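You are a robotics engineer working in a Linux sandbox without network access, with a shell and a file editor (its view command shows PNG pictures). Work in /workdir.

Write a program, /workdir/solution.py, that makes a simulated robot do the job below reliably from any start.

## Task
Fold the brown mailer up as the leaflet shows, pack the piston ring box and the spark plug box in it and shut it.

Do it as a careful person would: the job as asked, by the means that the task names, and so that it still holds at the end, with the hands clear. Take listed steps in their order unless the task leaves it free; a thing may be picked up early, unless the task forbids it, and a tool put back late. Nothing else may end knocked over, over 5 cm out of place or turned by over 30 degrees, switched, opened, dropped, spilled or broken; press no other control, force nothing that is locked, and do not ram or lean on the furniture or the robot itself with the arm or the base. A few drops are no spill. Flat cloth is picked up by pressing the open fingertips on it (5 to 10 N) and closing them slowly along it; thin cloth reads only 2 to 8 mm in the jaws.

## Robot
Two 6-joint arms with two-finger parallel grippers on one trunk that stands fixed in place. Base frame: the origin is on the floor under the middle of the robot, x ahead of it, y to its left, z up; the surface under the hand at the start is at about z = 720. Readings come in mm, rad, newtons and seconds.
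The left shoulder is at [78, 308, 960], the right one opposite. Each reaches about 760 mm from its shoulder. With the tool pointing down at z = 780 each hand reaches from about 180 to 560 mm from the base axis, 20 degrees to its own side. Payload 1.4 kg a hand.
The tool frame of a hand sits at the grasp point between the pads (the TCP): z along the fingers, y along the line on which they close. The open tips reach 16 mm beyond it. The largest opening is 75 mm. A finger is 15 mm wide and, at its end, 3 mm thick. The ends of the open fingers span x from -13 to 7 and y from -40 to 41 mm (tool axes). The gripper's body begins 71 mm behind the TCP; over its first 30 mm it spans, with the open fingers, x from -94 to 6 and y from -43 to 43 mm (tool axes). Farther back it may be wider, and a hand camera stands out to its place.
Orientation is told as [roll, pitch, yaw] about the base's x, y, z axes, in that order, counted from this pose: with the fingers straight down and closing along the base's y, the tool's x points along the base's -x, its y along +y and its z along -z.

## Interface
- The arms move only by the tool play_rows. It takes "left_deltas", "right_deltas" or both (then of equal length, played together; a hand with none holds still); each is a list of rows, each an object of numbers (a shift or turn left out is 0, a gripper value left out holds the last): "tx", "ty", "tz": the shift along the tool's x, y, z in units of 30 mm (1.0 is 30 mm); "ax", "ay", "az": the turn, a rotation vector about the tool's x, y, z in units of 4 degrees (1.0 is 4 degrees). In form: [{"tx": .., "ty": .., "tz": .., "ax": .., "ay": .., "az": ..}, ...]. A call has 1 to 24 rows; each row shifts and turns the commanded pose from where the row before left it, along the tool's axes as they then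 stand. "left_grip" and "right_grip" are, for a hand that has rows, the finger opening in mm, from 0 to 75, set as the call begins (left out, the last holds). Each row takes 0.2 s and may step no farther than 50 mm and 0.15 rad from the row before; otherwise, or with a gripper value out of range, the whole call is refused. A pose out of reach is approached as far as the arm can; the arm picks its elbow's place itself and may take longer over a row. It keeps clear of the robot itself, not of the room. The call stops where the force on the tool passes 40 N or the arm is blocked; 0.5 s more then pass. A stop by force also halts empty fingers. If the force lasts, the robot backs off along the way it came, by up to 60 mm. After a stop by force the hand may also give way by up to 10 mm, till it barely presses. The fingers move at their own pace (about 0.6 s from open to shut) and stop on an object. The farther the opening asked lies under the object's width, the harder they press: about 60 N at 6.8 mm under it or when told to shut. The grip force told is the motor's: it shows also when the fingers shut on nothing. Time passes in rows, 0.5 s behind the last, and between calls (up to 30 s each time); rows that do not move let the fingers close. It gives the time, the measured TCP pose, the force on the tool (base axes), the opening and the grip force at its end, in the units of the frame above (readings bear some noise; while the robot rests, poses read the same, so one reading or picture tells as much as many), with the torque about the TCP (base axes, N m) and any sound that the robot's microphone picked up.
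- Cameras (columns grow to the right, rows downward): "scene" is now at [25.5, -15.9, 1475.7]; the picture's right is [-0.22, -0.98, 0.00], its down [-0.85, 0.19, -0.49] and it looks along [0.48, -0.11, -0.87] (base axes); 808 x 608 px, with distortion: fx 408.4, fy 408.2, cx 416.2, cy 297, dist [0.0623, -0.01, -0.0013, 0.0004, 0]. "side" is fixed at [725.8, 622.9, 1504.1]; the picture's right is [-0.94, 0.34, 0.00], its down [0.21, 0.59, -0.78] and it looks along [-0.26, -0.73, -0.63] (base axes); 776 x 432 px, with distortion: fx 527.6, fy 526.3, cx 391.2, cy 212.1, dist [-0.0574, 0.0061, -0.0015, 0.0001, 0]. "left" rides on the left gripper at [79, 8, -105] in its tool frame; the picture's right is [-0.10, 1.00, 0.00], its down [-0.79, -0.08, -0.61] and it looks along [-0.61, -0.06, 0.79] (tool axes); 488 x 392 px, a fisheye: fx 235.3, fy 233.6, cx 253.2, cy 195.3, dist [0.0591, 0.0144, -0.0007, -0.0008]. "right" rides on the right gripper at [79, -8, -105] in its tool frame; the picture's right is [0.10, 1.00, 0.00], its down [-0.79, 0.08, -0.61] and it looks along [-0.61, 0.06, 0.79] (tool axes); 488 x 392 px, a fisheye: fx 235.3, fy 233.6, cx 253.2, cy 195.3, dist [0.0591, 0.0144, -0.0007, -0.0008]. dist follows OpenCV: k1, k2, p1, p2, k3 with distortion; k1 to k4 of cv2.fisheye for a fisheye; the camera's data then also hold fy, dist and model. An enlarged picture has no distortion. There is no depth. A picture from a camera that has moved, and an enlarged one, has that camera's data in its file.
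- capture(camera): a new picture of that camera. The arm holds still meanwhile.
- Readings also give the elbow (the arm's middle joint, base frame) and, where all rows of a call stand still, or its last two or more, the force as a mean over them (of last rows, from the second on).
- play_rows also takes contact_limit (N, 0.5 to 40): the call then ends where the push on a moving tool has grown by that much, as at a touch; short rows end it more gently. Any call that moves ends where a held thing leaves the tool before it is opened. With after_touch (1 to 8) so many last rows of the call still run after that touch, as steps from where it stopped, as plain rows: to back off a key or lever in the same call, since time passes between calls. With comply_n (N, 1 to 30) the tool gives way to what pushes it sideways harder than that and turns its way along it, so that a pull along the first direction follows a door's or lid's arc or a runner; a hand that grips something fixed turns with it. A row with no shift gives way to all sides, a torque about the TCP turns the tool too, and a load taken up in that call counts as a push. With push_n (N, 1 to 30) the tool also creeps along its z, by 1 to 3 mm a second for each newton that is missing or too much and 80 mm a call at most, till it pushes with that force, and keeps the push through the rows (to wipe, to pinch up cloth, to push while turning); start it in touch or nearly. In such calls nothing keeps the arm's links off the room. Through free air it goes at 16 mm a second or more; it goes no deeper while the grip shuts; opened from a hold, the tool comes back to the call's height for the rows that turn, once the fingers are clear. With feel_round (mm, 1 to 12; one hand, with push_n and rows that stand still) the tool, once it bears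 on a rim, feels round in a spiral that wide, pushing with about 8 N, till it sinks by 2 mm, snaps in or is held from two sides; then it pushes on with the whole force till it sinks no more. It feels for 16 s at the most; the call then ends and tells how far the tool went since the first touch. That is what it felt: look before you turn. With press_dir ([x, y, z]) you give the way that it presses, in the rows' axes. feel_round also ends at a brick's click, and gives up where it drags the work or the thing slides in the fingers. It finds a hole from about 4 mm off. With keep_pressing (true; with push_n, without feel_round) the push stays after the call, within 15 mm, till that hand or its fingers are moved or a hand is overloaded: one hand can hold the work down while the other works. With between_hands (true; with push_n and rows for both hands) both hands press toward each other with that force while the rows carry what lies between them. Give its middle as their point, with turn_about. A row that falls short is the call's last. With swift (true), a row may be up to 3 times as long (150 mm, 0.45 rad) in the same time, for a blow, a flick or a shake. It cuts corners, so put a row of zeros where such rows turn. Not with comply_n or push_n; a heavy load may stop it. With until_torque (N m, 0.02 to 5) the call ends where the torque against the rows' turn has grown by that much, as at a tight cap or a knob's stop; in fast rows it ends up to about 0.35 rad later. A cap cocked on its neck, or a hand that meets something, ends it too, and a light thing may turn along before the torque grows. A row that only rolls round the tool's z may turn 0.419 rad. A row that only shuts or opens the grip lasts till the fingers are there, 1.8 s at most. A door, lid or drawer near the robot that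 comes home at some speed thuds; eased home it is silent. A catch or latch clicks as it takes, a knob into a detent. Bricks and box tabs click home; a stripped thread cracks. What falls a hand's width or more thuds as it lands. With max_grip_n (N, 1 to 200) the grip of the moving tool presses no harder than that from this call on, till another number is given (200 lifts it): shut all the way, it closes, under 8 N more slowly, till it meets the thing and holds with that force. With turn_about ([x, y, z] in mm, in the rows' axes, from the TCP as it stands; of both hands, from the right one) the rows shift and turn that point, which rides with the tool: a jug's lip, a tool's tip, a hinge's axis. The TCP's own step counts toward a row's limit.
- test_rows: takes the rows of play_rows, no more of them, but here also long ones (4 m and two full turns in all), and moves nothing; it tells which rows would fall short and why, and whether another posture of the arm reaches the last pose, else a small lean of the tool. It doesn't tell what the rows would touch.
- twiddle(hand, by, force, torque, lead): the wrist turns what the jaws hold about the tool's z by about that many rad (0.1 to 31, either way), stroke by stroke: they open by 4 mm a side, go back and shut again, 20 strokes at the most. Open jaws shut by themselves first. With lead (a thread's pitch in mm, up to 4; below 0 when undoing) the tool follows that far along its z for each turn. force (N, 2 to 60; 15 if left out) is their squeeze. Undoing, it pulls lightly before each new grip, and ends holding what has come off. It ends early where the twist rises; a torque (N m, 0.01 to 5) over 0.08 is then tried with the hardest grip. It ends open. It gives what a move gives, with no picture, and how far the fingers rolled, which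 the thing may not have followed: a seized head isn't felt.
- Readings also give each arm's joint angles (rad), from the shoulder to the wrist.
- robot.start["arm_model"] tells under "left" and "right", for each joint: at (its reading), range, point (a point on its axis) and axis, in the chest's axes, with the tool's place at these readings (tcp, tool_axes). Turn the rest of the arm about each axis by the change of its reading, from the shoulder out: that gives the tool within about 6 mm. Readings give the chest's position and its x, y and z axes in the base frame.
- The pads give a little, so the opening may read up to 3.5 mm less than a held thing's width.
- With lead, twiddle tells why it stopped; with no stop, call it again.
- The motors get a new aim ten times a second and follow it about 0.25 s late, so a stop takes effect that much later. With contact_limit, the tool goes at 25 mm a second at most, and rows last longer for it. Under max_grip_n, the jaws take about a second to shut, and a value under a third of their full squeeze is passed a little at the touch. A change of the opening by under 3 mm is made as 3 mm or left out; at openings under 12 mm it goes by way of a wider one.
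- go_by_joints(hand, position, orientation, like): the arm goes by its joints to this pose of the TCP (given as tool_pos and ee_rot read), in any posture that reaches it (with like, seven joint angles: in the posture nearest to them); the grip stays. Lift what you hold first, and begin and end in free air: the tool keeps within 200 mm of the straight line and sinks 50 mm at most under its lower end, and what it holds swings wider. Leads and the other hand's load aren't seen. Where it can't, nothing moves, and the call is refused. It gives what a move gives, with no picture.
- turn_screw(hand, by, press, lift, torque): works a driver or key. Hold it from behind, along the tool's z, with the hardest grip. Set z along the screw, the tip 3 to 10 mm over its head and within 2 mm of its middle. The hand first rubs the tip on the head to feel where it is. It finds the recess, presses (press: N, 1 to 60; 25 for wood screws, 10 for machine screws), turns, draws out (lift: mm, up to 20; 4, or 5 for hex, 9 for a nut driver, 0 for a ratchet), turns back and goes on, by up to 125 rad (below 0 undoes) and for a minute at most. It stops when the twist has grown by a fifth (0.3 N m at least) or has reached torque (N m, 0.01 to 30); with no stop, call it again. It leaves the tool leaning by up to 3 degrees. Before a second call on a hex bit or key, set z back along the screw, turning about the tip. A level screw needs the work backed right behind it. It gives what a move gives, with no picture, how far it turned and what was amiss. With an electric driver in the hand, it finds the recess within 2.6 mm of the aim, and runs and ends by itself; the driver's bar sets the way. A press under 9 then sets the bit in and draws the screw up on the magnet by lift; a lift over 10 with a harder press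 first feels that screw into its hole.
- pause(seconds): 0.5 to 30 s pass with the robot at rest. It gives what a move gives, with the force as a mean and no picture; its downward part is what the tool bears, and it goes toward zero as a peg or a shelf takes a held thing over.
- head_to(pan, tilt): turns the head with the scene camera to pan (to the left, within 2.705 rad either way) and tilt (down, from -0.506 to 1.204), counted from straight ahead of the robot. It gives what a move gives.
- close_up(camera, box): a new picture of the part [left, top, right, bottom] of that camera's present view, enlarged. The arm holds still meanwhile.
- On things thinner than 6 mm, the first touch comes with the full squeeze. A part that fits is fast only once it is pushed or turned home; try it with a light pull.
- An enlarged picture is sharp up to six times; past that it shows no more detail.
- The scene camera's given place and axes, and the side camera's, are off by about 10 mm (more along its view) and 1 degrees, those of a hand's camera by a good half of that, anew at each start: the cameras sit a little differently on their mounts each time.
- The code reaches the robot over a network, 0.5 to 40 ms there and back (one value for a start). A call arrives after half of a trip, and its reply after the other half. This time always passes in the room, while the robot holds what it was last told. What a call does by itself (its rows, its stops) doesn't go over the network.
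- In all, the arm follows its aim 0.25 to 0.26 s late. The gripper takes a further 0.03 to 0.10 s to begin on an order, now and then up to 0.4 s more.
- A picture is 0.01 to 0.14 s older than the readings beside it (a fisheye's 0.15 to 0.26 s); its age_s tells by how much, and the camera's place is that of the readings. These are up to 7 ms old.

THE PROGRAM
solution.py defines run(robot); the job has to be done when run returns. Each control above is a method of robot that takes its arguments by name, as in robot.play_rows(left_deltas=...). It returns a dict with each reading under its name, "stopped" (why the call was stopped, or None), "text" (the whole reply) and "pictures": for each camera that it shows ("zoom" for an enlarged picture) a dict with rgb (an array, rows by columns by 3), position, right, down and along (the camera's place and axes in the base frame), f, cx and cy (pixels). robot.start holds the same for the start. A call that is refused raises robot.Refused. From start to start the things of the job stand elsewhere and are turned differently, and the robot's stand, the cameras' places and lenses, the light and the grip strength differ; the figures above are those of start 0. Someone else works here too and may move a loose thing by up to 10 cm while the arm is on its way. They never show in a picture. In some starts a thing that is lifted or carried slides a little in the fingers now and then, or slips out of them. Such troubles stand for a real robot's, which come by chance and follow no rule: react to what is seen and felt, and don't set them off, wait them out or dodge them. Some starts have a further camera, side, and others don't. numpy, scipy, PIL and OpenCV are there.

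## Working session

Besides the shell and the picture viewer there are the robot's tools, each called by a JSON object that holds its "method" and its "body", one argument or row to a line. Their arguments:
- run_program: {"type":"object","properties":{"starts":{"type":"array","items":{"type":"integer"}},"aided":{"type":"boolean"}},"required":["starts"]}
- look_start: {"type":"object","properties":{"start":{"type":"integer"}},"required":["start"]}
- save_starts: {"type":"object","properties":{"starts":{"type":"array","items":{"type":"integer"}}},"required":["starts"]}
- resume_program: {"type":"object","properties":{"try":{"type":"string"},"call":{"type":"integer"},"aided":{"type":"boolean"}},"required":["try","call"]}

Start 0 reads:
clock: 0.0
left_tool_pos: [376.2, 451.8, 933.8]
left_ee_rot: [0.01, -0.009, 0.005]
left_ft_force: [-0.4, -0.2, 0.3]
left_wrist_torque: [0.0, -0.05, -0.04]
left_finger_gap: 75.0
left_grip_force: 0.0
left_joint angles: [-0.396, 0.459, 0.0, 1.44, 1.23, 1.578, -0.393]
left_elbow: [186.1, 353.1, 1197.0]
right_tool_pos: [316.5, -238.0, 932.0]
right_ee_rot: [-0.005, -0.005, 0.0]
right_ft_force: [0.0, 0.5, 0.2]
right_wrist_torque: [0.01, -0.01, 0.0]
right_finger_gap: 75.0
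right_grip_force: 0.0
right_joint angles: [0.208, 0.147, 0.0, 1.859, 1.131, 1.578, 0.208]
right_elbow: [117.0, -288.1, 1221.1]
chest position: [-0.2, 0.1, 960.2]
chest axes: [[1.0, 0.0, 0.0], [0.0, 1.0, 0.0], [0.0, 0.0, 1.0]]
head pan, tilt: [-0.22, 1.059]
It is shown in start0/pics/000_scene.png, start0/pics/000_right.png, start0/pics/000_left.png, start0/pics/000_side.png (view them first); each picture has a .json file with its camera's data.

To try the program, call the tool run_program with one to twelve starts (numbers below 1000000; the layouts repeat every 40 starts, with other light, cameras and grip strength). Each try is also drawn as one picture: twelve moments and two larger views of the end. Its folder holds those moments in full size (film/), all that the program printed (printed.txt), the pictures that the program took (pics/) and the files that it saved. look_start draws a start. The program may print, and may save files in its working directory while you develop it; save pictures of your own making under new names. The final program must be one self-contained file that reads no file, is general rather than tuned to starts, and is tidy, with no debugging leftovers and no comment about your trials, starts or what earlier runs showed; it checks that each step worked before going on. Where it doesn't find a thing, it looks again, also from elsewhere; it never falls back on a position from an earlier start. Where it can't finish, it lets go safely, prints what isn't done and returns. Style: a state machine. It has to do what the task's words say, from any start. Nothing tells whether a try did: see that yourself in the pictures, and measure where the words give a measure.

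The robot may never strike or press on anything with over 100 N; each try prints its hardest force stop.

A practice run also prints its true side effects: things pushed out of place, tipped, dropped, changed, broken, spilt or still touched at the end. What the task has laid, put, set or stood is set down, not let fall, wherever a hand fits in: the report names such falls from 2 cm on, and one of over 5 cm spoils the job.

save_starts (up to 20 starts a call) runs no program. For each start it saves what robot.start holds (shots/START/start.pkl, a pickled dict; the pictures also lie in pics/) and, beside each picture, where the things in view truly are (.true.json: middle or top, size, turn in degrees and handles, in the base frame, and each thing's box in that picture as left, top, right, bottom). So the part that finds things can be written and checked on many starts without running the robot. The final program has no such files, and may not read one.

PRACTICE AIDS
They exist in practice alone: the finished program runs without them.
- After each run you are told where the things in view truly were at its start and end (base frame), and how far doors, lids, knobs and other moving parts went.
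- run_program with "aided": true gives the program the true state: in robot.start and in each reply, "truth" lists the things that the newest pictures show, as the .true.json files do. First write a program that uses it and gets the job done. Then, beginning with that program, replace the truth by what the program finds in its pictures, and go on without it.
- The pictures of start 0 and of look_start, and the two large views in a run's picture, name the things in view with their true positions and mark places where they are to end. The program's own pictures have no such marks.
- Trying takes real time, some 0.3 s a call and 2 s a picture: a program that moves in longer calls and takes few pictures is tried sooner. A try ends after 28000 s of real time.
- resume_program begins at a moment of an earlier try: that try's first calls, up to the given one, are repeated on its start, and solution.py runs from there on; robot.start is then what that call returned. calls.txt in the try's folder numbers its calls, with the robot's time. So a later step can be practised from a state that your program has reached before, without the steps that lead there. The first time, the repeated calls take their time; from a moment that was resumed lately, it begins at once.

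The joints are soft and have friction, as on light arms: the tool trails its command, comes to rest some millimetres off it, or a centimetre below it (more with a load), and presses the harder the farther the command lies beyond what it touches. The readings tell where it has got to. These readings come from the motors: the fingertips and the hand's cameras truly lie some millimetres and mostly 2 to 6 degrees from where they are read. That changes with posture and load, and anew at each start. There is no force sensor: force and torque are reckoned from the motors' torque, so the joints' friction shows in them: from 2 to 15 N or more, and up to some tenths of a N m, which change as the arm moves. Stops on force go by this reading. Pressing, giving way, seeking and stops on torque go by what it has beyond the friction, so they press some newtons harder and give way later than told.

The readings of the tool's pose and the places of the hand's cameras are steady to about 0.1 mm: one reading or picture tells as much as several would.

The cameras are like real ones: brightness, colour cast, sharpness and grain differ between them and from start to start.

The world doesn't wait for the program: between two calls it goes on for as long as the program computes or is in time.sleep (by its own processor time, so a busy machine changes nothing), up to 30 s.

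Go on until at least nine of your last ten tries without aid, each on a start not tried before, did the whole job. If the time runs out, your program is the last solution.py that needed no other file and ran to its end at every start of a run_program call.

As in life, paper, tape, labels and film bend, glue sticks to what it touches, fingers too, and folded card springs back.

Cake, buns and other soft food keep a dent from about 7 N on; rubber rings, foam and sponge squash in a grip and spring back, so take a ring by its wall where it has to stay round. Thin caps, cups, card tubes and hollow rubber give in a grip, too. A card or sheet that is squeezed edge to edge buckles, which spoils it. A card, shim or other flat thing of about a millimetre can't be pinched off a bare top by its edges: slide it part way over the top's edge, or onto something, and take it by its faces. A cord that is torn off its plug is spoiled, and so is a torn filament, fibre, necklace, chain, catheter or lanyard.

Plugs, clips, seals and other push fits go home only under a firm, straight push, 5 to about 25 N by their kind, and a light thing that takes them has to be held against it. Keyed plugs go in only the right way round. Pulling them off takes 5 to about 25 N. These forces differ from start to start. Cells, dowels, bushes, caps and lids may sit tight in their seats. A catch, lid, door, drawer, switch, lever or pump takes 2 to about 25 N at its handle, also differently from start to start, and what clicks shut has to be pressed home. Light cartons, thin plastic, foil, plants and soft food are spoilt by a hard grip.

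```bash
cd /workdir; ls -laR . | head -60; nproc; free -g; python3 -c "import numpy, scipy, cv2, PIL; print(numpy.__version__, scipy.__version__, cv2.__version__, PIL.__version__)"; python3 --version
```

```text
.:
total 16
drwxr-xr-x  4 agent agent 4096 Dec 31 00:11 .
drwxr-xr-x 22 root  root  4096 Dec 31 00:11 ..
drwxr-xr-x  2 agent agent 4096 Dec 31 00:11 pics
drwxr-xr-x  3 agent agent 4096 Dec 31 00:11 start0

./pics:
total 8
drwxr-xr-x 2 agent agent 4096 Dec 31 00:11 .
drwxr-xr-x 4 agent agent 4096 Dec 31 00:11 ..

./start0:
total 12
drwxr-xr-x 3 agent agent 4096 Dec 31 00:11 .
drwxr-xr-x 4 agent agent 4096 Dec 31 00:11 ..
drwxr-xr-x 2 agent agent 4096 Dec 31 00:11 pics

./start0/pics:
total 1668
drwxr-xr-x 2 agent agent   4096 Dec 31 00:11 .
drwxr-xr-x 3 agent agent   4096 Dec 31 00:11 ..
-rw-r--r-- 1 agent agent    274 Jan  1  1970 000_left.json
-rw-r--r-- 1 agent agent 237795 Jan  1  1970 000_left.png
-rw-r--r-- 1 agent agent    274 Jan  1  1970 000_right.json
-rw-r--r-- 1 agent agent 279182 Jan  1  1970 000_right.png
-rw-r--r-- 1 agent agent    269 Jan  1  1970 000_scene.json
-rw-r--r-- 1 agent agent 699591 Jan  1  1970 000_scene.png
-rw-r--r-- 1 agent agent    272 Jan  1  1970 000_side.json
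-rw-r--r-- 1 agent agent 458653 Jan  1  1970 000_side.png
2
               total        used        free      shared  buff/cache   available
Mem:               3           0           3           0           0           3
Swap:              0           0           0
2.3.5 1.16.1 4.12.0 12.3.0
Python 3.13.15
```

View /workdir/start0/pics/000_scene.png

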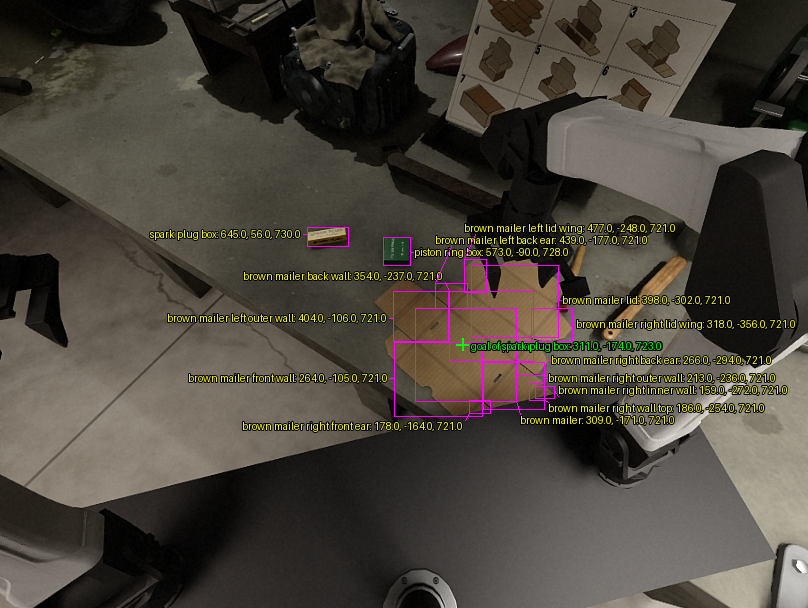

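View /workdir/start0/pics/000_right.png

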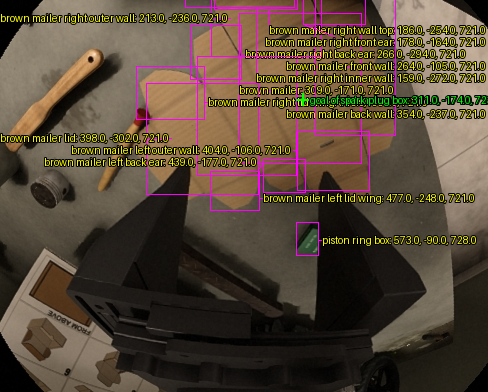

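View /workdir/start0/pics/000_left.png

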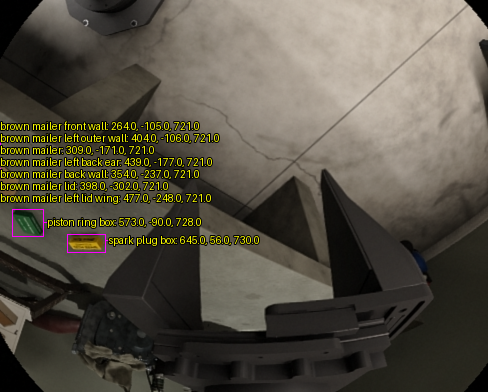

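View /workdir/start0/pics/000_side.png

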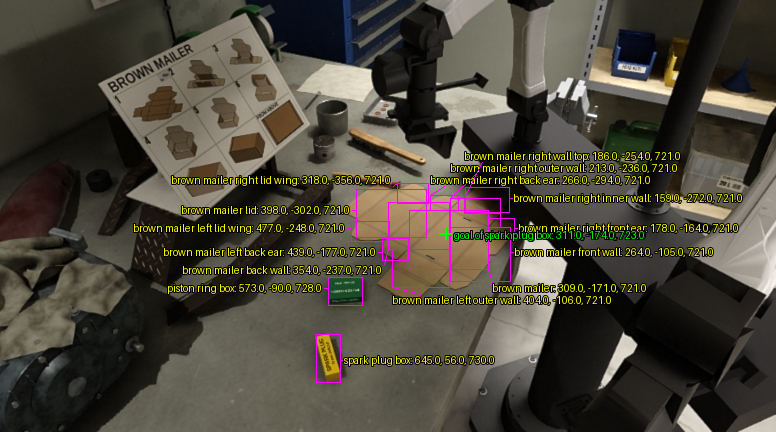

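{"method": "save_starts", "body": {
  "starts": [0,1,2,3,4,5,6,7,8,9,10,11,12,13,14,15,16,17,18,19]
}}

```text
shots/0: start.pkl, pics/000_scene.true.json, pics/000_right.true.json, pics/000_left.true.json, pics/000_side.true.json
shots/1: start.pkl, pics/000_scene.true.json, pics/000_right.true.json, pics/000_left.true.json, pics/000_side.true.json
shots/2: start.pkl, pics/000_scene.true.json, pics/000_right.true.json, pics/000_left.true.json, pics/000_side.true.json
shots/3: start.pkl, pics/000_scene.true.json, pics/000_right.true.json, pics/000_left.true.json, pics/000_side.true.json
shots/4: start.pkl, pics/000_scene.true.json, pics/000_right.true.json, pics/000_left.true.json, pics/000_side.true.json
shots/5: start.pkl, pics/000_scene.true.json, pics/000_right.true.json, pics/000_left.true.json, pics/000_side.true.json
shots/6: start.pkl, pics/000_scene.true.json, pics/000_right.true.json, pics/000_left.true.json, pics/000_side.true.json
shots/7: start.pkl, pics/000_scene.true.json, pics/000_right.true.json, pics/000_left.true.json, pics/000_side.true.json
shots/8: start.pkl, pics/000_scene.true.json, pics/000_right.true.json, pics/000_left.true.json, pics/000_side.true.json
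shots/9: start.pkl, pics/000_scene.true.json, pics/000_right.true.json, pics/000_left.true.json, pics/000_side.true.json
shots/10: start.pkl, pics/000_scene.true.json, pics/000_right.true.json, pics/000_left.true.json, pics/000_side.true.json
shots/11: start.pkl, pics/000_scene.true.json, pics/000_right.true.json, pics/000_left.true.json, pics/000_side.true.json
shots/12: start.pkl, pics/000_scene.true.json, pics/000_right.true.json, pics/000_left.true.json, pics/000_side.true.json
shots/13: start.pkl, pics/000_scene.true.json, pics/000_right.true.json, pics/000_left.true.json, pics/000_side.true.json
shots/14: start.pkl, pics/000_scene.true.json, pics/000_right.true.json, pics/000_left.true.json, pics/000_side.true.json
shots/15: start.pkl, pics/000_scene.true.json, pics/000_right.true.json, pics/000_left.true.json, pics/000_side.true.json
shots/16: start.pkl, pics/000_scene.true.json, pics/000_right.true.json, pics/000_left.true.json, pics/000_side.true.json
shots/17: start.pkl, pics/000_scene.true.json, pics/000_right.true.json, pics/000_left.true.json, pics/000_side.true.json
shots/18: start.pkl, pics/000_scene.true.json, pics/000_right.true.json, pics/000_left.true.json, pics/000_side.true.json
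shots/19: start.pkl, pics/000_scene.true.json, pics/000_right.true.json, pics/000_left.true.json, pics/000_side.true.json
```

```bash
cd /workdir; cat start0/pics/*.json
```

```text
{"position": [296.5, 458.2, 1038.1], "right": [0.0917, 0.9957, 0.0107], "down": [0.7824, -0.0787, 0.6176], "along": [0.6159, -0.0482, -0.7863], "f": 235.3, "cx": 253.2, "cy": 195.3, "fy": 233.6, "dist": [0.0591, 0.0144, -0.0007, -0.0008], "model": "fisheye", "age_s": 0.206}{"position": [236.8, -245.1, 1037.0], "right": [-0.0986, 0.9951, -0.0059], "down": [0.7835, 0.0814, 0.616], "along": [0.6134, 0.0561, -0.7877], "f": 235.3, "cx": 253.2, "cy": 195.3, "fy": 233.6, "dist": [0.0591, 0.0144, -0.0007, -0.0008], "model": "fisheye", "age_s": 0.158}{"position": [25.5, -15.9, 1475.7], "right": [-0.2179, -0.976, 0.0], "down": [-0.8509, 0.19, -0.4897], "along": [0.478, -0.1067, -0.8719], "f": 408.4, "cx": 416.2, "cy": 297.0, "fy": 408.2, "dist": [0.0623, -0.01, -0.0013, 0.0004, 0], "model": "radial", "age_s": 0.047}{"position": [725.8, 622.9, 1504.1], "right": [-0.9417, 0.3366, 0.0], "down": [0.211, 0.5904, -0.779], "along": [-0.2622, -0.7336, -0.627], "f": 527.6, "cx": 391.2, "cy": 212.1, "fy": 526.3, "dist": [-0.0574, 0.0061, -0.0015, 0.0001, 0], "model": "radial", "age_s": 0.053}
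```

```bash
cd /workdir; ls shots/0 shots/0/pics; python3 -c "
import json
d=json.load(open('shots/0/pics/000_scene.true.json'))
print(type(d))
for x in (d if isinstance(d,list) else d.items()): print(x)
"; python3 -c "
import pickle
d=pickle.load(open('shots/0/start.pkl','rb'))
for k,v in d.items():
    if k=='pictures':
        for c,p in v.items(): print(c,{kk:(vv if kk!='rgb' else vv.shape) for kk,vv in p.items()})
    else: print(k,':',v)
"
```

```text
shots/0:
pics
start.pkl

shots/0/pics:
000_left.json
000_left.png
000_left.true.json
000_right.json
000_right.png
000_right.true.json
000_scene.json
000_scene.png
000_scene.true.json
000_side.json
000_side.png
000_side.true.json
<class 'dict'>
('time_s', 0.0)
('things', [{'name': 'brown mailer', 'centre': [309.0, -171.0, 721.0], 'size': [171.0, 101.0, 3.0], 'yaw': -146.0, 'tilt': 0, 'foot_top_z': [720.0, 723.0], 'box': [415, 308, 516, 401]}, {'name': 'piston ring box', 'centre': [573.0, -90.0, 728.0], 'size': [66.0, 55.0, 16.0], 'yaw': -14.0, 'tilt': 0, 'foot_top_z': [720.0, 736.0], 'box': [383, 237, 410, 265]}, {'name': 'brown mailer inside', 'top': [311.0, -174.0, 723.0], 'size': [127.0, 74.0], 'yaw': -146.0}, {'name': 'spark plug box', 'centre': [645.0, 56.0, 730.0], 'size': [85.0, 24.0, 20.0], 'yaw': -91.0, 'tilt': 0, 'foot_top_z': [720.0, 740.0], 'box': [307, 227, 348, 246]}, {'name': 'brown mailer back wall', 'centre': [354.0, -237.0, 721.0], 'moves': 'turns', 'axis': [-0.83, -0.56, 0.0], 'pivot': [337.0, -213.0, 721.0], 'now': 0.0, 'shut_open': [90.0, 0.0], 'box': [449, 291, 533, 361]}, {'name': 'brown mailer right back ear', 'centre': [266.0, -294.0, 721.0], 'handles': [[250.0, -301.0, 721.0]], 'moves': 'turns', 'axis': [-0.56, 0.83, 0.0], 'pivot': [286.0, -284.0, 721.0], 'now': 0.0, 'shut_open': [90.0, 0.0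], 'box': [516, 341, 547, 375]}, {'name': 'brown mailer lid', 'centre': [398.0, -302.0, 721.0], 'moves': 'turns', 'axis': [-0.83, -0.56, 0.0], 'pivot': [370.0, -261.0, 721.0], 'now': -0.0, 'shut_open': [90.0, 0.0], 'box': [471, 265, 558, 337]}, {'name': 'brown mailer right outer wall', 'centre': [213.0, -236.0, 721.0], 'moves': 'turns', 'axis': [-0.56, 0.83, 0.0], 'pivot': [238.0, -219.0, 721.0], 'now': -0.0, 'shut_open': [90.0, 0.0], 'box': [483, 362, 544, 409]}, {'name': 'brown mailer right lid wing', 'centre': [318.0, -356.0, 721.0], 'handles': [[307.0, -376.0, 721.0]], 'moves': 'turns', 'axis': [-0.56, 0.83, 0.0], 'pivot': [335.0, -342.0, 721.0], 'now': -0.0, 'shut_open': [90.0, 0.0], 'box': [531, 308, 572, 341]}, {'name': 'brown mailer right wall top', 'centre': [186.0, -254.0, 721.0], 'moves': 'turns', 'axis': [-0.56, 0.83, 0.0], 'pivot': [189.0, -252.0, 721.0], 'now': -0.0, 'shut_open': [90.0, 0.0], 'box': [529, 383, 544, 400]}, {'name': 'brown mailer left back ear', 'centre': [439.0, -177.0, 721.0], 'handles': [[451.0, -165.0, 721.0]], 'moves': 'turns', 'axis': [0.56, -0.83, 0.0], 'pivot': [422.0, -191.0, 721.0], 'now': 0.0, 'shut_open': [90.0, 0.0], 'box': [435, 283, 467, 308]}, {'name': 'brown mailer front wall', 'centre': [264.0, -105.0, 721.0], 'moves': 'turns', 'axis': [0.83, 0.56, 0.0], 'pivot': [280.0, -129.0, 721.0], 'now': -0.0, 'shut_open': [90.0, 0.0], 'box': [394, 342, 482, 416]}, {'name': 'brown mailer right front ear', 'centre': [178.0, -164.0, 721.0], 'handles': [[167.0, -177.0, 721.0]], 'moves': 'turns', 'axis': [-0.56, 0.83, 0.0], 'pivot': [195.0, -150.0, 721.0], 'now': -0.0, 'shut_open': [90.0, 0.0], 'box': [469, 400, 490, 413]}, {'name': 'brown mailer left outer wall', 'centre': [404.0, -106.0, 721.0], 'moves': 'turns', 'axis': [0.56, -0.83, 0.0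], 'pivot': [380.0, -123.0, 721.0], 'now': -0.0, 'shut_open': [90.0, 0.0], 'box': [393, 291, 448, 341]}, {'name': 'brown mailer right inner wall', 'centre': [159.0, -272.0, 721.0], 'handles': [[142.0, -284.0, 721.0]], 'moves': 'turns', 'axis': [-0.56, 0.83, 0.0], 'pivot': [183.0, -256.0, 721.0], 'now': -0.0, 'shut_open': [90.0, 0.0], 'box': [535, 386, 554, 398]}, {'name': 'brown mailer left lid wing', 'centre': [477.0, -248.0, 721.0], 'handles': [[499.0, -245.0, 721.0]], 'moves': 'turns', 'axis': [0.56, -0.83, 0.0], 'pivot': [458.0, -259.0, 721.0], 'now': 0.0, 'shut_open': [90.0, 0.0], 'box': [464, 259, 486, 292]}])
stopped : None
text : clock: 0.0
left_tool_pos: [376.2, 451.8, 933.8]
left_ee_rot: [0.01, -0.009, 0.005]
left_ft_force: [-0.4, -0.2, 0.3]
left_wrist_torque: [0.0, -0.05, -0.04]
left_finger_gap: 75.0
left_grip_force: 0.0
left_joint angles: [-0.396, 0.459, 0.0, 1.44, 1.23, 1.578, -0.393]
left_elbow: [186.1, 353.1, 1197.0]
right_tool_pos: [316.5, -238.0, 932.0]
right_ee_rot: [-0.005, -0.005, 0.0]
right_ft_force: [0.0, 0.5, 0.2]
right_wrist_torque: [0.01, -0.01, 0.0]
right_finger_gap: 75.0
right_grip_force: 0.0
right_joint angles: [0.208, 0.147, 0.0, 1.859, 1.131, 1.578, 0.208]
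right_elbow: [117.0, -288.1, 1221.1]
chest position: [-0.2, 0.1, 960.2]
chest axes: [[1.0, 0.0, 0.0], [0.0, 1.0, 0.0], [0.0, 0.0, 1.0]]
head pan, tilt: [-0.22, 1.059]
clock : 0.0
left_tool_pos : [376.2, 451.8, 933.8]
left_ee_rot : [0.01, -0.009, 0.005]
left_ft_force : [-0.4, -0.2, 0.3]
left_wrist_torque : [0.0, -0.05, -0.04]
left_finger_gap : 75.0
left_grip_force : 0.0
left_joint angles : [-0.396, 0.459, 0.0, 1.44, 1.23, 1.578, -0.393]
left_elbow : [186.1, 353.1, 1197.0]
right_tool_pos : [316.5, -238.0, 932.0]
right_ee_rot : [-0.005, -0.005, 0.0]
right_ft_force : [0.0, 0.5, 0.2]
right_wrist_torque : [0.01, -0.01, 0.0]
right_finger_gap : 75.0
right_grip_force : 0.0
right_joint angles : [0.208, 0.147, 0.0, 1.859, 1.131, 1.578, 0.208]
right_elbow : [117.0, -288.1, 1221.1]
chest position : [-0.2, 0.1, 960.2]
chest axes : [[1.0, 0.0, 0.0], [0.0, 1.0, 0.0], [0.0, 0.0, 1.0]]
head pan, tilt : [-0.22, 1.059]
scene {'position': array([  25.5,  -15.9, 1475.7]), 'right': array([-0.2179, -0.976 ,  0.    ]), 'down': array([-0.8509,  0.19  , -0.4897]), 'along': array([ 0.478 , -0.1067, -0.8719]), 'f': 408.4, 'cx': 416.2, 'cy': 297.0, 'fy': 408.2, 'dist': array([ 0.0623, -0.01  , -0.0013,  0.0004,  0.    ]), 'model': 'radial', 'age_s': 0.047, 'rgb': (608, 808, 3)}
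right {'position': array([ 236.8, -245.1, 1037. ]), 'right': array([-0.0986,  0.9951, -0.0059]), 'down': array([0.7835, 0.0814, 0.616 ]), 'along': array([ 0.6134,  0.0561, -0.7877]), 'f': 235.3, 'cx': 253.2, 'cy': 195.3, 'fy': 233.6, 'dist': array([ 0.0591,  0.0144, -0.0007, -0.0008]), 'model': 'fisheye', 'age_s': 0.158, 'rgb': (392, 488, 3)}
left {'position': array([ 296.5,  458.2, 1038.1]), 'right': array([0.0917, 0.9957, 0.0107]), 'down': array([ 0.7824, -0.0787,  0.6176]), 'along': array([ 0.6159, -0.0482, -0.7863]), 'f': 235.3, 'cx': 253.2, 'cy': 195.3, 'fy': 233.6, 'dist': array([ 0.0591,  0.0144, -0.0007, -0.0008]), 'model': 'fisheye', 'age_s': 0.206, 'rgb': (392, 488, 3)}
side {'position': array([ 725.8,  622.9, 1504.1]), 'right': array([-0.9417,  0.3366,  0.    ]), 'down': array([ 0.211 ,  0.5904, -0.779 ]), 'along': array([-0.2622, -0.7336, -0.627 ]), 'f': 527.6, 'cx': 391.2, 'cy': 212.1, 'fy': 526.3, 'dist': array([-0.0574,  0.0061, -0.0015,  0.0001,  0.    ]), 'model': 'radial', 'age_s': 0.053, 'rgb': (432, 776, 3)}
arm_model : {'left': {'at': [-0.39689, 0.45902, 0.0, 1.44025, 1.23081, 1.5769, -0.39252], 'range': [[-2.58309, 3.01942], [-1.53589, 2.05949], [0.0, 0.0], [0.03491, 3.05433], [-1.53589, 1.53589], [0.03491, 3.10669], [-2.05949, 2.05949]], 'point': [[60.0, 300.0, -40.9], [78.5, 307.7, 0.0], [78.5, 307.7, 0.0], [186.3, 352.9, 236.7], [418.0, 450.1, 214.4], [455.2, 465.7, 140.9], [419.1, 450.8, 105.1]], 'axis': [[0.0, 0.0, -1.0], [-0.3866, 0.9222, 0.0], [0.0, 0.0, 0.0], [-0.3866, 0.9222, 0.0], [-0.3866, 0.9222, 0.0], [0.9222, 0.3866, 0.0116], [-0.0083, -0.0102, 0.9999]], 'slides': [False, False, False, False, False, False, False], 'tcp': [376.2, 451.9, -26.2], 'tool_axes': [[-1.0, -0.0044, -0.0084], [-0.0045, 0.9999, 0.0101], [0.0083, 0.0102, -0.9999]]},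 'right': {'at': [0.207, 0.14591, 0.0, 1.8593, 1.13185, 1.57743, 0.20717], 'range': [[-2.58309, 3.01942], [-1.53589, 2.05949], [0.0, 0.0], [0.03491, 3.05433], [-1.53589, 1.53589], [0.03491, 3.10669], [-2.05949, 2.05949]], 'point': [[60.0, -300.0, -40.9], [79.6, -295.9, 0.0], [79.6, -295.9, 0.0], [117.1, -288.0, 261.2], [359.3, -237.1, 212.5], [398.3, -228.9, 138.7], [359.9, -237.3, 103.2]], 'axis': [[0.0, 0.0, 1.0], [-0.2055, 0.9786, 0.0], [0.0, 0.0, 0.0], [-0.2055, 0.9786, 0.0], [-0.2055, 0.9786, 0.0], [-0.9786, -0.2055, -0.0046], [0.0059, -0.0055, -1.0]], 'slides': [False, False, False, False, False, False, False], 'tcp': [316.7, -238.0, -28.0], 'tool_axes': [[-1.0, 0.0001, -0.0059], [0.0001, 1.0, -0.0055], [0.0059, -0.0055, -1.0]]}}
```

{"method": "save_starts", "body": {
  "starts": [20,21,22,23,24,25,26,27,28,29]
}}

```text
shots/20: start.pkl, pics/000_scene.true.json, pics/000_right.true.json, pics/000_left.true.json, pics/000_side.true.json
shots/21: start.pkl, pics/000_scene.true.json, pics/000_right.true.json, pics/000_left.true.json, pics/000_side.true.json
shots/22: start.pkl, pics/000_scene.true.json, pics/000_right.true.json, pics/000_left.true.json, pics/000_side.true.json
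shots/23: start.pkl, pics/000_scene.true.json, pics/000_right.true.json, pics/000_left.true.json, pics/000_side.true.json
shots/24: start.pkl, pics/000_scene.true.json, pics/000_right.true.json, pics/000_left.true.json, pics/000_side.true.json
shots/25: start.pkl, pics/000_scene.true.json, pics/000_right.true.json, pics/000_left.true.json, pics/000_side.true.json
shots/26: start.pkl, pics/000_scene.true.json, pics/000_right.true.json, pics/000_left.true.json, pics/000_side.true.json
shots/27: start.pkl, pics/000_scene.true.json, pics/000_right.true.json, pics/000_left.true.json, pics/000_side.true.json
shots/28: start.pkl, pics/000_scene.true.json, pics/000_right.true.json, pics/000_left.true.json, pics/000_side.true.json
shots/29: start.pkl, pics/000_scene.true.json, pics/000_right.true.json, pics/000_left.true.json, pics/000_side.true.json
```

```bash
cd /workdir; mkdir -p dev view; cat > dev/mont.py <<'EOF'
import sys, cv2, numpy as np, pickle
def montage(imgs, cols, scale=1.0, labels=None):
    h=max(i.shape[0] for i in imgs); w=max(i.shape[1] for i in imgs)
    rows=(len(imgs)+cols-1)//cols
    M=np.zeros((rows*h,cols*w,3),np.uint8)
    for k,i in enumerate(imgs):
        i=i.copy()
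        if labels: cv2.putText(i,str(labels[k]),(5,25),cv2.FONT_HERSHEY_SIMPLEX,0.9,(0,255,255),2)
        M[(k//cols)*h:(k//cols)*h+i.shape[0],(k%cols)*w:(k%cols)*w+i.shape[1]]=i
    if scale!=1: M=cv2.resize(M,None,fx=scale,fy=scale,interpolation=cv2.INTER_AREA if scale<1 else cv2.INTER_CUBIC)
    return M
EOF
python3 -c "
import sys; sys.path.insert(0,'dev')
from mont import *
for a in range(0,30,6):
    imgs=[pickle.load(open(f'shots/{s}/start.pkl','rb'))['pictures']['scene']['rgb'][...,::-1] for s in range(a,a+6)]
    cv2.imwrite(f'view/m{a}.png',montage(imgs,3,0.8,list(range(a,a+6))))
import json
for s in range(30):
    T={}
    for c in ['scene','left','right','side']:
        try:
            for t in json.load(open(f'shots/{s}/pics/000_{c}.true.json'))['things']: T[t['name']]=t
        except Exception as e: pass
    d=pickle.load(open(f'shots/{s}/start.pkl','rb'))
    print(s, [ (n[:6],T[n]['centre'],T[n]['size'],T[n]['yaw']) for n in ['brown mailer','piston ring box','spark plug box'] if n in T], list(d['pictures']), d['head pan, tilt'])
    if s==0: 
        for n in T: print('   ',n)
"

```

```text
0 [('brown ', [309.0, -171.0, 721.0], [171.0, 101.0, 3.0], -146.0), ('piston', [573.0, -90.0, 728.0], [66.0, 55.0, 16.0], -14.0), ('spark ', [645.0, 56.0, 730.0], [85.0, 24.0, 20.0], -91.0)] ['scene', 'right', 'left', 'side'] [-0.22, 1.059]
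    brown mailer
    piston ring box
    brown mailer inside
    spark plug box
    brown mailer back wall
    brown mailer right back ear
    brown mailer lid
    brown mailer right outer wall
    brown mailer right lid wing
    brown mailer right wall top
    brown mailer left back ear
    brown mailer front wall
    brown mailer right front ear
    brown mailer left outer wall
    brown mailer right inner wall
    brown mailer left lid wing
1 [('brown ', [242.0, -81.0, 721.0], [171.0, 101.0, 3.0], -152.0), ('piston', [550.0, -26.0, 728.0], [66.0, 55.0, 16.0], -135.0), ('spark ', [395.0, 146.0, 730.0], [85.0, 24.0, 20.0], 122.0)] ['scene', 'right', 'left', 'side'] [-0.093, 1.157]
2 [('brown ', [426.0, -179.0, 721.0], [171.0, 101.0, 3.0], -89.0), ('piston', [416.0, 168.0, 728.0], [66.0, 55.0, 16.0], -63.0), ('spark ', [618.0, 41.0, 730.0], [85.0, 24.0, 20.0], -83.0)] ['scene', 'right', 'left', 'side'] [0.185, 1.112]
3 [('brown ', [435.0, -150.0, 721.0], [171.0, 101.0, 3.0], -140.0), ('piston', [723.0, -55.0, 728.0], [66.0, 55.0, 16.0], 37.0), ('spark ', [560.0, 61.0, 730.0], [85.0, 24.0, 20.0], -41.0)] ['scene', 'right', 'left', 'side'] [0.154, 0.92]
4 [('brown ', [258.0, -100.0, 721.0], [171.0, 101.0, 3.0], -110.0), ('piston', [631.0, 113.0, 728.0], [66.0, 55.0, 16.0], -61.0), ('spark ', [488.0, 114.0, 730.0], [85.0, 24.0, 20.0], 74.0)] ['scene', 'right', 'left', 'side'] [0.096, 1.075]
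5 [('brown ', [341.0, -71.0, 721.0], [171.0, 101.0, 3.0], -121.0), ('piston', [530.0, 145.0, 728.0], [66.0, 55.0, 16.0], -90.0), ('spark ', [362.0, 154.0, 730.0], [85.0, 24.0, 20.0], 167.0)] ['scene', 'right', 'left', 'side'] [0.031, 1.108]
6 [('brown ', [344.0, -83.0, 721.0], [171.0, 101.0, 3.0], -109.0), ('piston', [524.0, 68.0, 728.0], [66.0, 55.0, 16.0], 103.0), ('spark ', [433.0, 175.0, 730.0], [85.0, 24.0, 20.0], 139.0)] ['scene', 'right', 'left', 'side'] [-0.066, 1.119]
7 [('brown ', [415.0, -280.0, 721.0], [171.0, 101.0, 3.0], -115.0), ('piston', [567.0, 3.0, 728.0], [66.0, 55.0, 16.0], 123.0), ('spark ', [585.0, -164.0, 730.0], [85.0, 24.0, 20.0], -34.0)] ['scene', 'right', 'left', 'side'] [-0.52, 1.007]
8 [('brown ', [263.0, -81.0, 721.0], [171.0, 101.0, 3.0], -117.0), ('piston', [510.0, 228.0, 728.0], [66.0, 55.0, 16.0], 41.0), ('spark ', [467.0, 85.0, 730.0], [85.0, 24.0, 20.0], -88.0)] ['scene', 'right', 'left', 'side'] [-0.148, 1.122]
9 [('brown ', [330.0, -179.0, 721.0], [171.0, 101.0, 3.0], -109.0), ('piston', [538.0, 17.0, 728.0], [66.0, 55.0, 16.0], 175.0), ('spark ', [621.0, -60.0, 730.0], [85.0, 24.0, 20.0], 143.0)] ['scene', 'right', 'left', 'side'] [-0.428, 1.014]
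10 [('brown ', [351.0, -81.0, 721.0], [171.0, 101.0, 3.0], -117.0), ('piston', [640.0, -15.0, 728.0], [66.0, 55.0, 16.0], 131.0), ('spark ', [558.0, 60.0, 730.0], [85.0, 24.0, 20.0], -14.0)] ['scene', 'right', 'left', 'side'] [-0.068, 1.077]
11 [('brown ', [313.0, -78.0, 721.0], [171.0, 101.0, 3.0], -103.0), ('piston', [557.0, 82.0, 728.0], [66.0, 55.0, 16.0], 8.0), ('spark ', [502.0, 199.0, 730.0], [85.0, 24.0, 20.0], 59.0)] ['scene', 'right', 'left', 'side'] [0.206, 1.15]
12 [('brown ', [473.0, -201.0, 721.0], [171.0, 101.0, 3.0], -84.0), ('piston', [469.0, 181.0, 728.0], [66.0, 55.0, 16.0], 22.0), ('spark ', [624.0, 55.0, 730.0], [85.0, 24.0, 20.0], -169.0)] ['scene', 'right', 'left', 'side'] [-0.168, 0.948]
13 [('brown ', [364.0, -98.0, 721.0], [171.0, 101.0, 3.0], -151.0), ('piston', [641.0, 46.0, 728.0], [66.0, 55.0, 16.0], -96.0), ('spark ', [447.0, 148.0, 730.0], [85.0, 24.0, 20.0], -146.0)] ['scene', 'right', 'left', 'side'] [0.113, 1.087]
14 [('brown ', [332.0, -126.0, 721.0], [171.0, 101.0, 3.0], -127.0), ('piston', [520.0, 162.0, 728.0], [66.0, 55.0, 16.0], 137.0), ('spark ', [548.0, -34.0, 730.0], [85.0, 24.0, 20.0], -180.0)] ['scene', 'right', 'left', 'side'] [0.084, 1.131]
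15 [('brown ', [277.0, -129.0, 721.0], [171.0, 101.0, 3.0], -142.0), ('piston', [523.0, -1.0, 728.0], [66.0, 55.0, 16.0], -8.0), ('spark ', [478.0, 90.0, 730.0], [85.0, 24.0, 20.0], 75.0)] ['scene', 'right', 'left', 'side'] [-0.005, 1.15]
16 [('brown ', [329.0, -86.0, 721.0], [171.0, 101.0, 3.0], -112.0), ('piston', [495.0, 162.0, 728.0], [66.0, 55.0, 16.0], 86.0), ('spark ', [677.0, 36.0, 730.0], [85.0, 24.0, 20.0], 4.0)] ['scene', 'right', 'left', 'side'] [0.206, 1.061]
17 [('brown ', [293.0, -110.0, 721.0], [171.0, 101.0, 3.0], -118.0), ('piston', [544.0, -30.0, 728.0], [66.0, 55.0, 16.0], 55.0), ('spark ', [464.0, 85.0, 730.0], [85.0, 24.0, 20.0], -68.0)] ['scene', 'right', 'left', 'side'] [-0.122, 1.133]
18 [('brown ', [293.0, -150.0, 721.0], [171.0, 101.0, 3.0], -117.0), ('piston', [560.0, 113.0, 728.0], [66.0, 55.0, 16.0], 52.0), ('spark ', [527.0, 2.0, 730.0], [85.0, 24.0, 20.0], -46.0)] ['scene', 'right', 'left', 'side'] [-0.405, 1.201]
19 [('brown ', [387.0, -256.0, 721.0], [171.0, 101.0, 3.0], -118.0), ('piston', [646.0, 19.0, 728.0], [66.0, 55.0, 16.0], -141.0), ('spark ', [574.0, -75.0, 730.0], [85.0, 24.0, 20.0], 121.0)] ['scene', 'right', 'left', 'side'] [-0.565, 1.019]
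20 [('brown ', [370.0, -141.0, 721.0], [171.0, 101.0, 3.0], -104.0), ('piston', [519.0, 36.0, 728.0], [66.0, 55.0, 16.0], -54.0), ('spark ', [657.0, -47.0, 730.0], [85.0, 24.0, 20.0], 61.0)] ['scene', 'right', 'left', 'side'] [-0.119, 1.061]
21 [('brown ', [473.0, -156.0, 721.0], [171.0, 101.0, 3.0], -57.0), ('piston', [558.0, 156.0, 728.0], [66.0, 55.0, 16.0], -117.0), ('spark ', [436.0, 111.0, 730.0], [85.0, 24.0, 20.0], 98.0)] ['scene', 'right', 'left', 'side'] [-0.337, 1.187]
22 [('brown ', [356.0, -105.0, 721.0], [171.0, 101.0, 3.0], -119.0), ('piston', [658.0, 115.0, 728.0], [66.0, 55.0, 16.0], 142.0), ('spark ', [582.0, 36.0, 730.0], [85.0, 24.0, 20.0], 36.0)] ['scene', 'right', 'left', 'side'] [-0.236, 1.086]
23 [('brown ', [436.0, -73.0, 721.0], [171.0, 101.0, 3.0], -120.0), ('piston', [449.0, 199.0, 728.0], [66.0, 55.0, 16.0], -178.0), ('spark ', [374.0, 113.0, 730.0], [85.0, 24.0, 20.0], -123.0)] ['scene', 'right', 'left', 'side'] [0.113, 1.086]
24 [('brown ', [345.0, -158.0, 721.0], [171.0, 101.0, 3.0], -118.0), ('piston', [589.0, -36.0, 728.0], [66.0, 55.0, 16.0], 150.0), ('spark ', [437.0, 119.0, 730.0], [85.0, 24.0, 20.0], -95.0)] ['scene', 'right', 'left', 'side'] [-0.159, 1.082]
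25 [('brown ', [354.0, -123.0, 721.0], [171.0, 101.0, 3.0], -109.0), ('piston', [580.0, 22.0, 728.0], [66.0, 55.0, 16.0], 121.0), ('spark ', [444.0, 190.0, 730.0], [85.0, 24.0, 20.0], 76.0)] ['scene', 'right', 'left', 'side'] [-0.089, 1.093]
26 [('brown ', [335.0, -203.0, 721.0], [171.0, 101.0, 3.0], -154.0), ('piston', [662.0, -171.0, 728.0], [66.0, 55.0, 16.0], -10.0), ('spark ', [506.0, 18.0, 730.0], [85.0, 24.0, 20.0], 79.0)] ['scene', 'right', 'left', 'side'] [-0.419, 1.086]
27 [('brown ', [390.0, -79.0, 721.0], [171.0, 101.0, 3.0], -153.0), ('piston', [425.0, 147.0, 728.0], [66.0, 55.0, 16.0], 74.0), ('spark ', [317.0, 111.0, 730.0], [85.0, 24.0, 20.0], -105.0)] ['scene', 'right', 'left', 'side'] [-0.131, 1.159]
28 [('brown ', [313.0, -75.0, 721.0], [171.0, 101.0, 3.0], -116.0), ('piston', [549.0, 23.0, 728.0], [66.0, 55.0, 16.0], -179.0), ('spark ', [427.0, 169.0, 730.0], [85.0, 24.0, 20.0], -50.0)] ['scene', 'right', 'left', 'side'] [0.154, 1.112]
29 [('brown ', [363.0, -53.0, 721.0], [171.0, 101.0, 3.0], -114.0), ('piston', [558.0, 77.0, 728.0], [66.0, 55.0, 16.0], -108.0), ('spark ', [446.0, 228.0, 730.0], [85.0, 24.0, 20.0], 24.0)] ['scene', 'right', 'left', 'side'] [0.058, 1.094]
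```

View /workdir/view/m0.png

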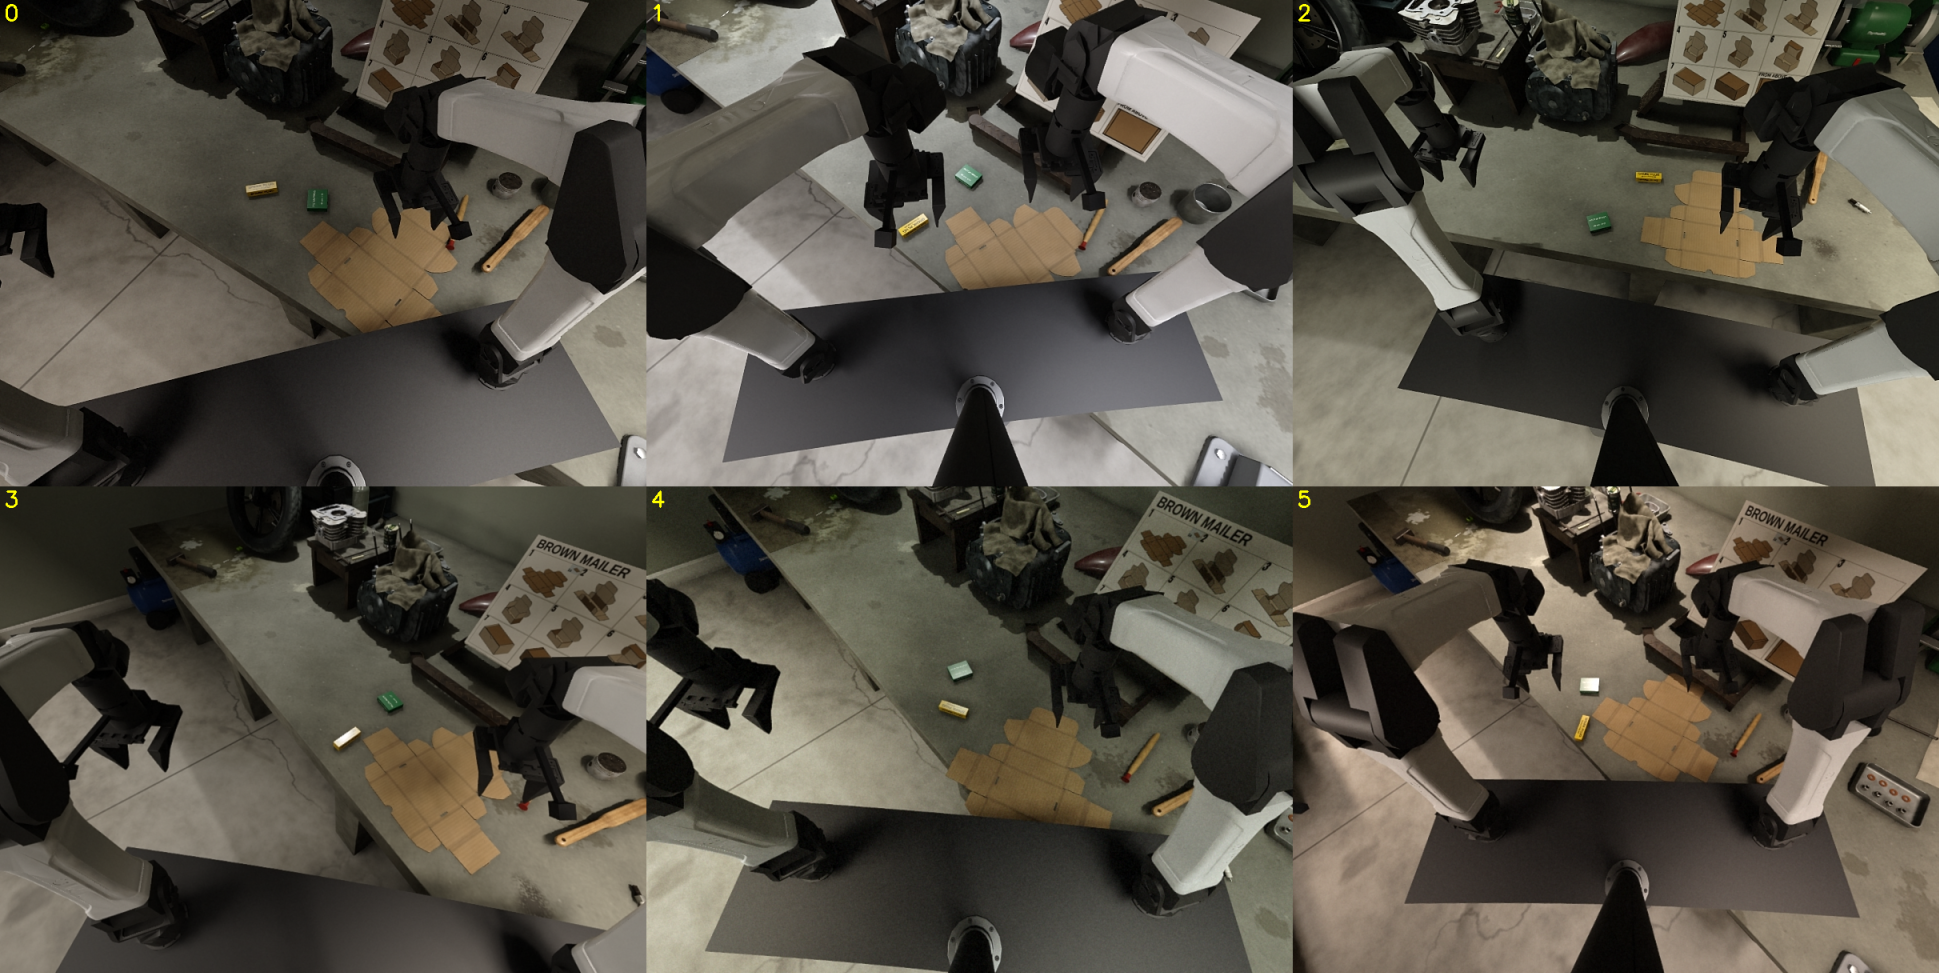

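View /workdir/view/m6.png

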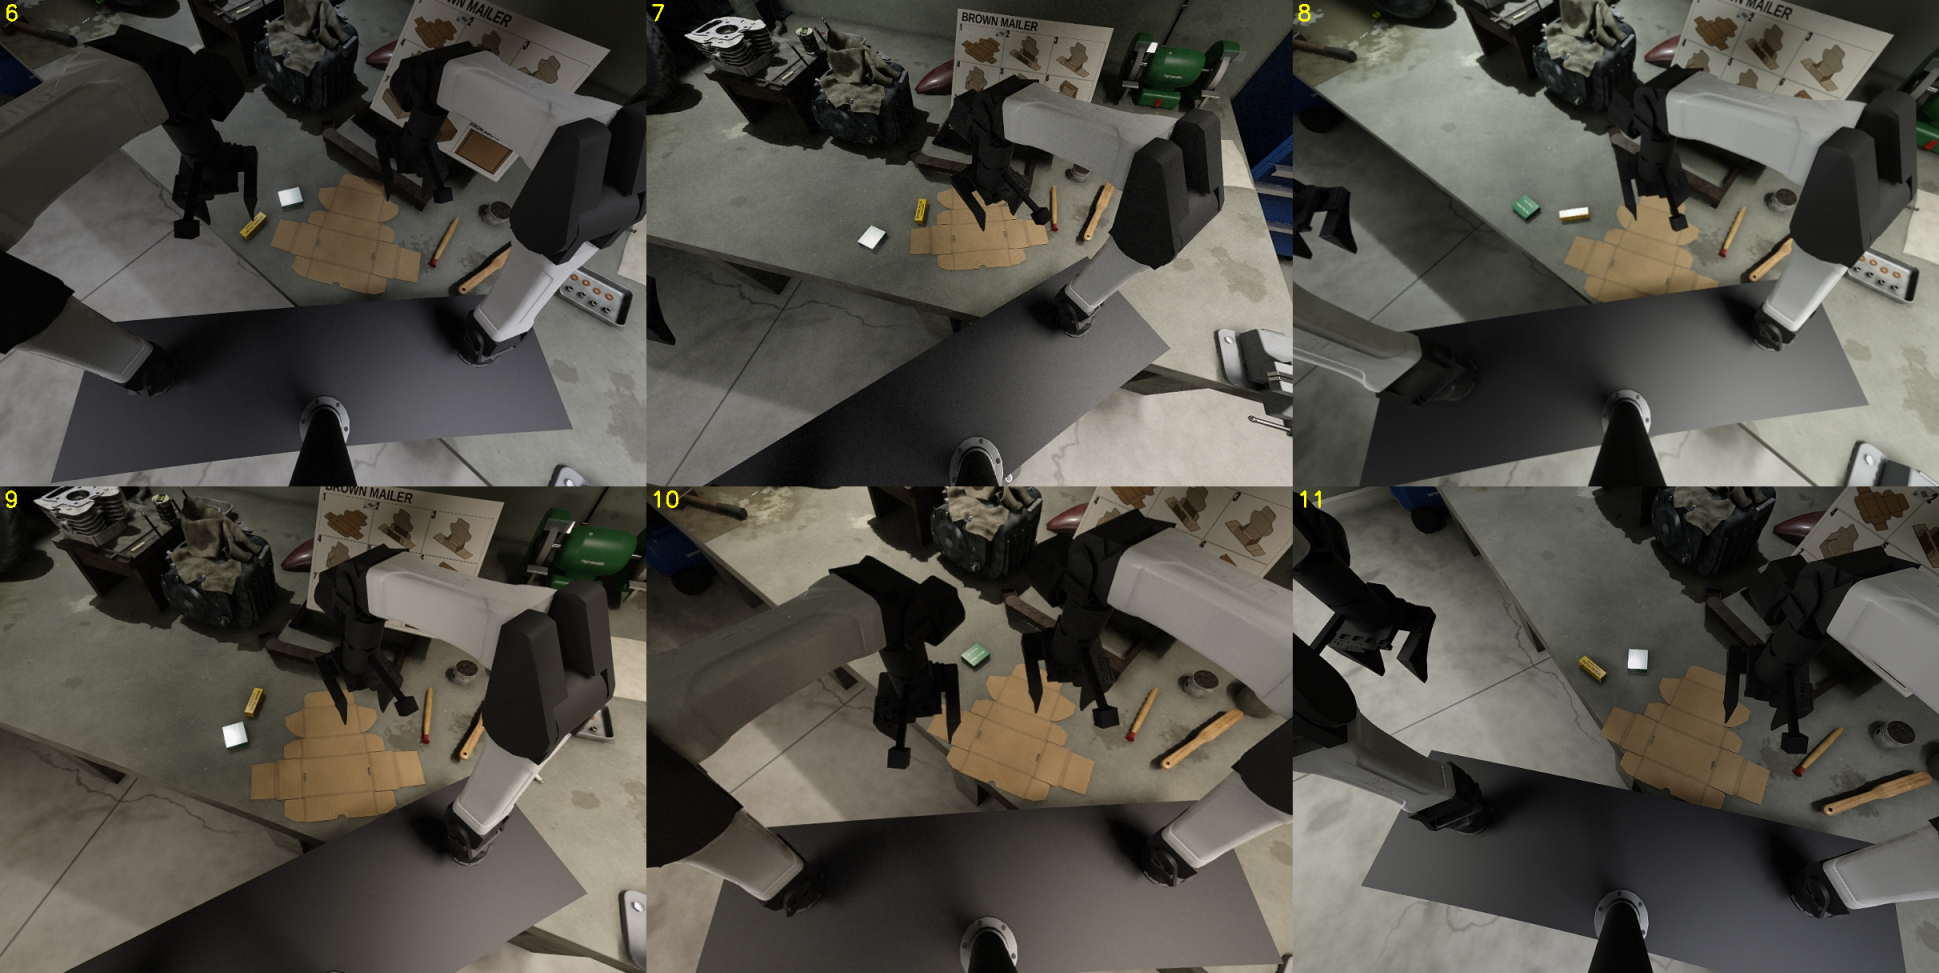

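```bash
cd /workdir; cat > solution.py <<'EOF'
import numpy as np, json, time
from PIL import Image
def run(robot):
    s=robot.start
    print([k for k in dir(robot) if not k.startswith('_')])
    print(json.dumps(s.get('truth'),default=str))
    t=time.time()
    r=robot.close_up(camera='side', box=[90,0,330,210]); print(r['text'], time.time()-t)
    print(json.dumps(r.get('truth'),default=str))
    r=robot.play_rows(right_deltas=[{'ty':-1,'tz':-0.2}]*10); print(r['text'], time.time()-t); print(r['pictures'].keys())
    r=robot.head_to(pan=-0.5,tilt=0.7); print(r['text'], time.time()-t); print(r['pictures'].keys())
    r=robot.capture(camera='scene'); print(r['text'], time.time()-t)
    print(json.dumps(r.get('truth'),default=str))
    r=robot.close_up(camera='scene', box=[300,100,600,350]); print(r['text'], time.time()-t)
    r=robot.close_up(camera='side', box=[330,150,560,330]); print(r['text'], time.time()-t)
EOF
```

```text
(no output)
```

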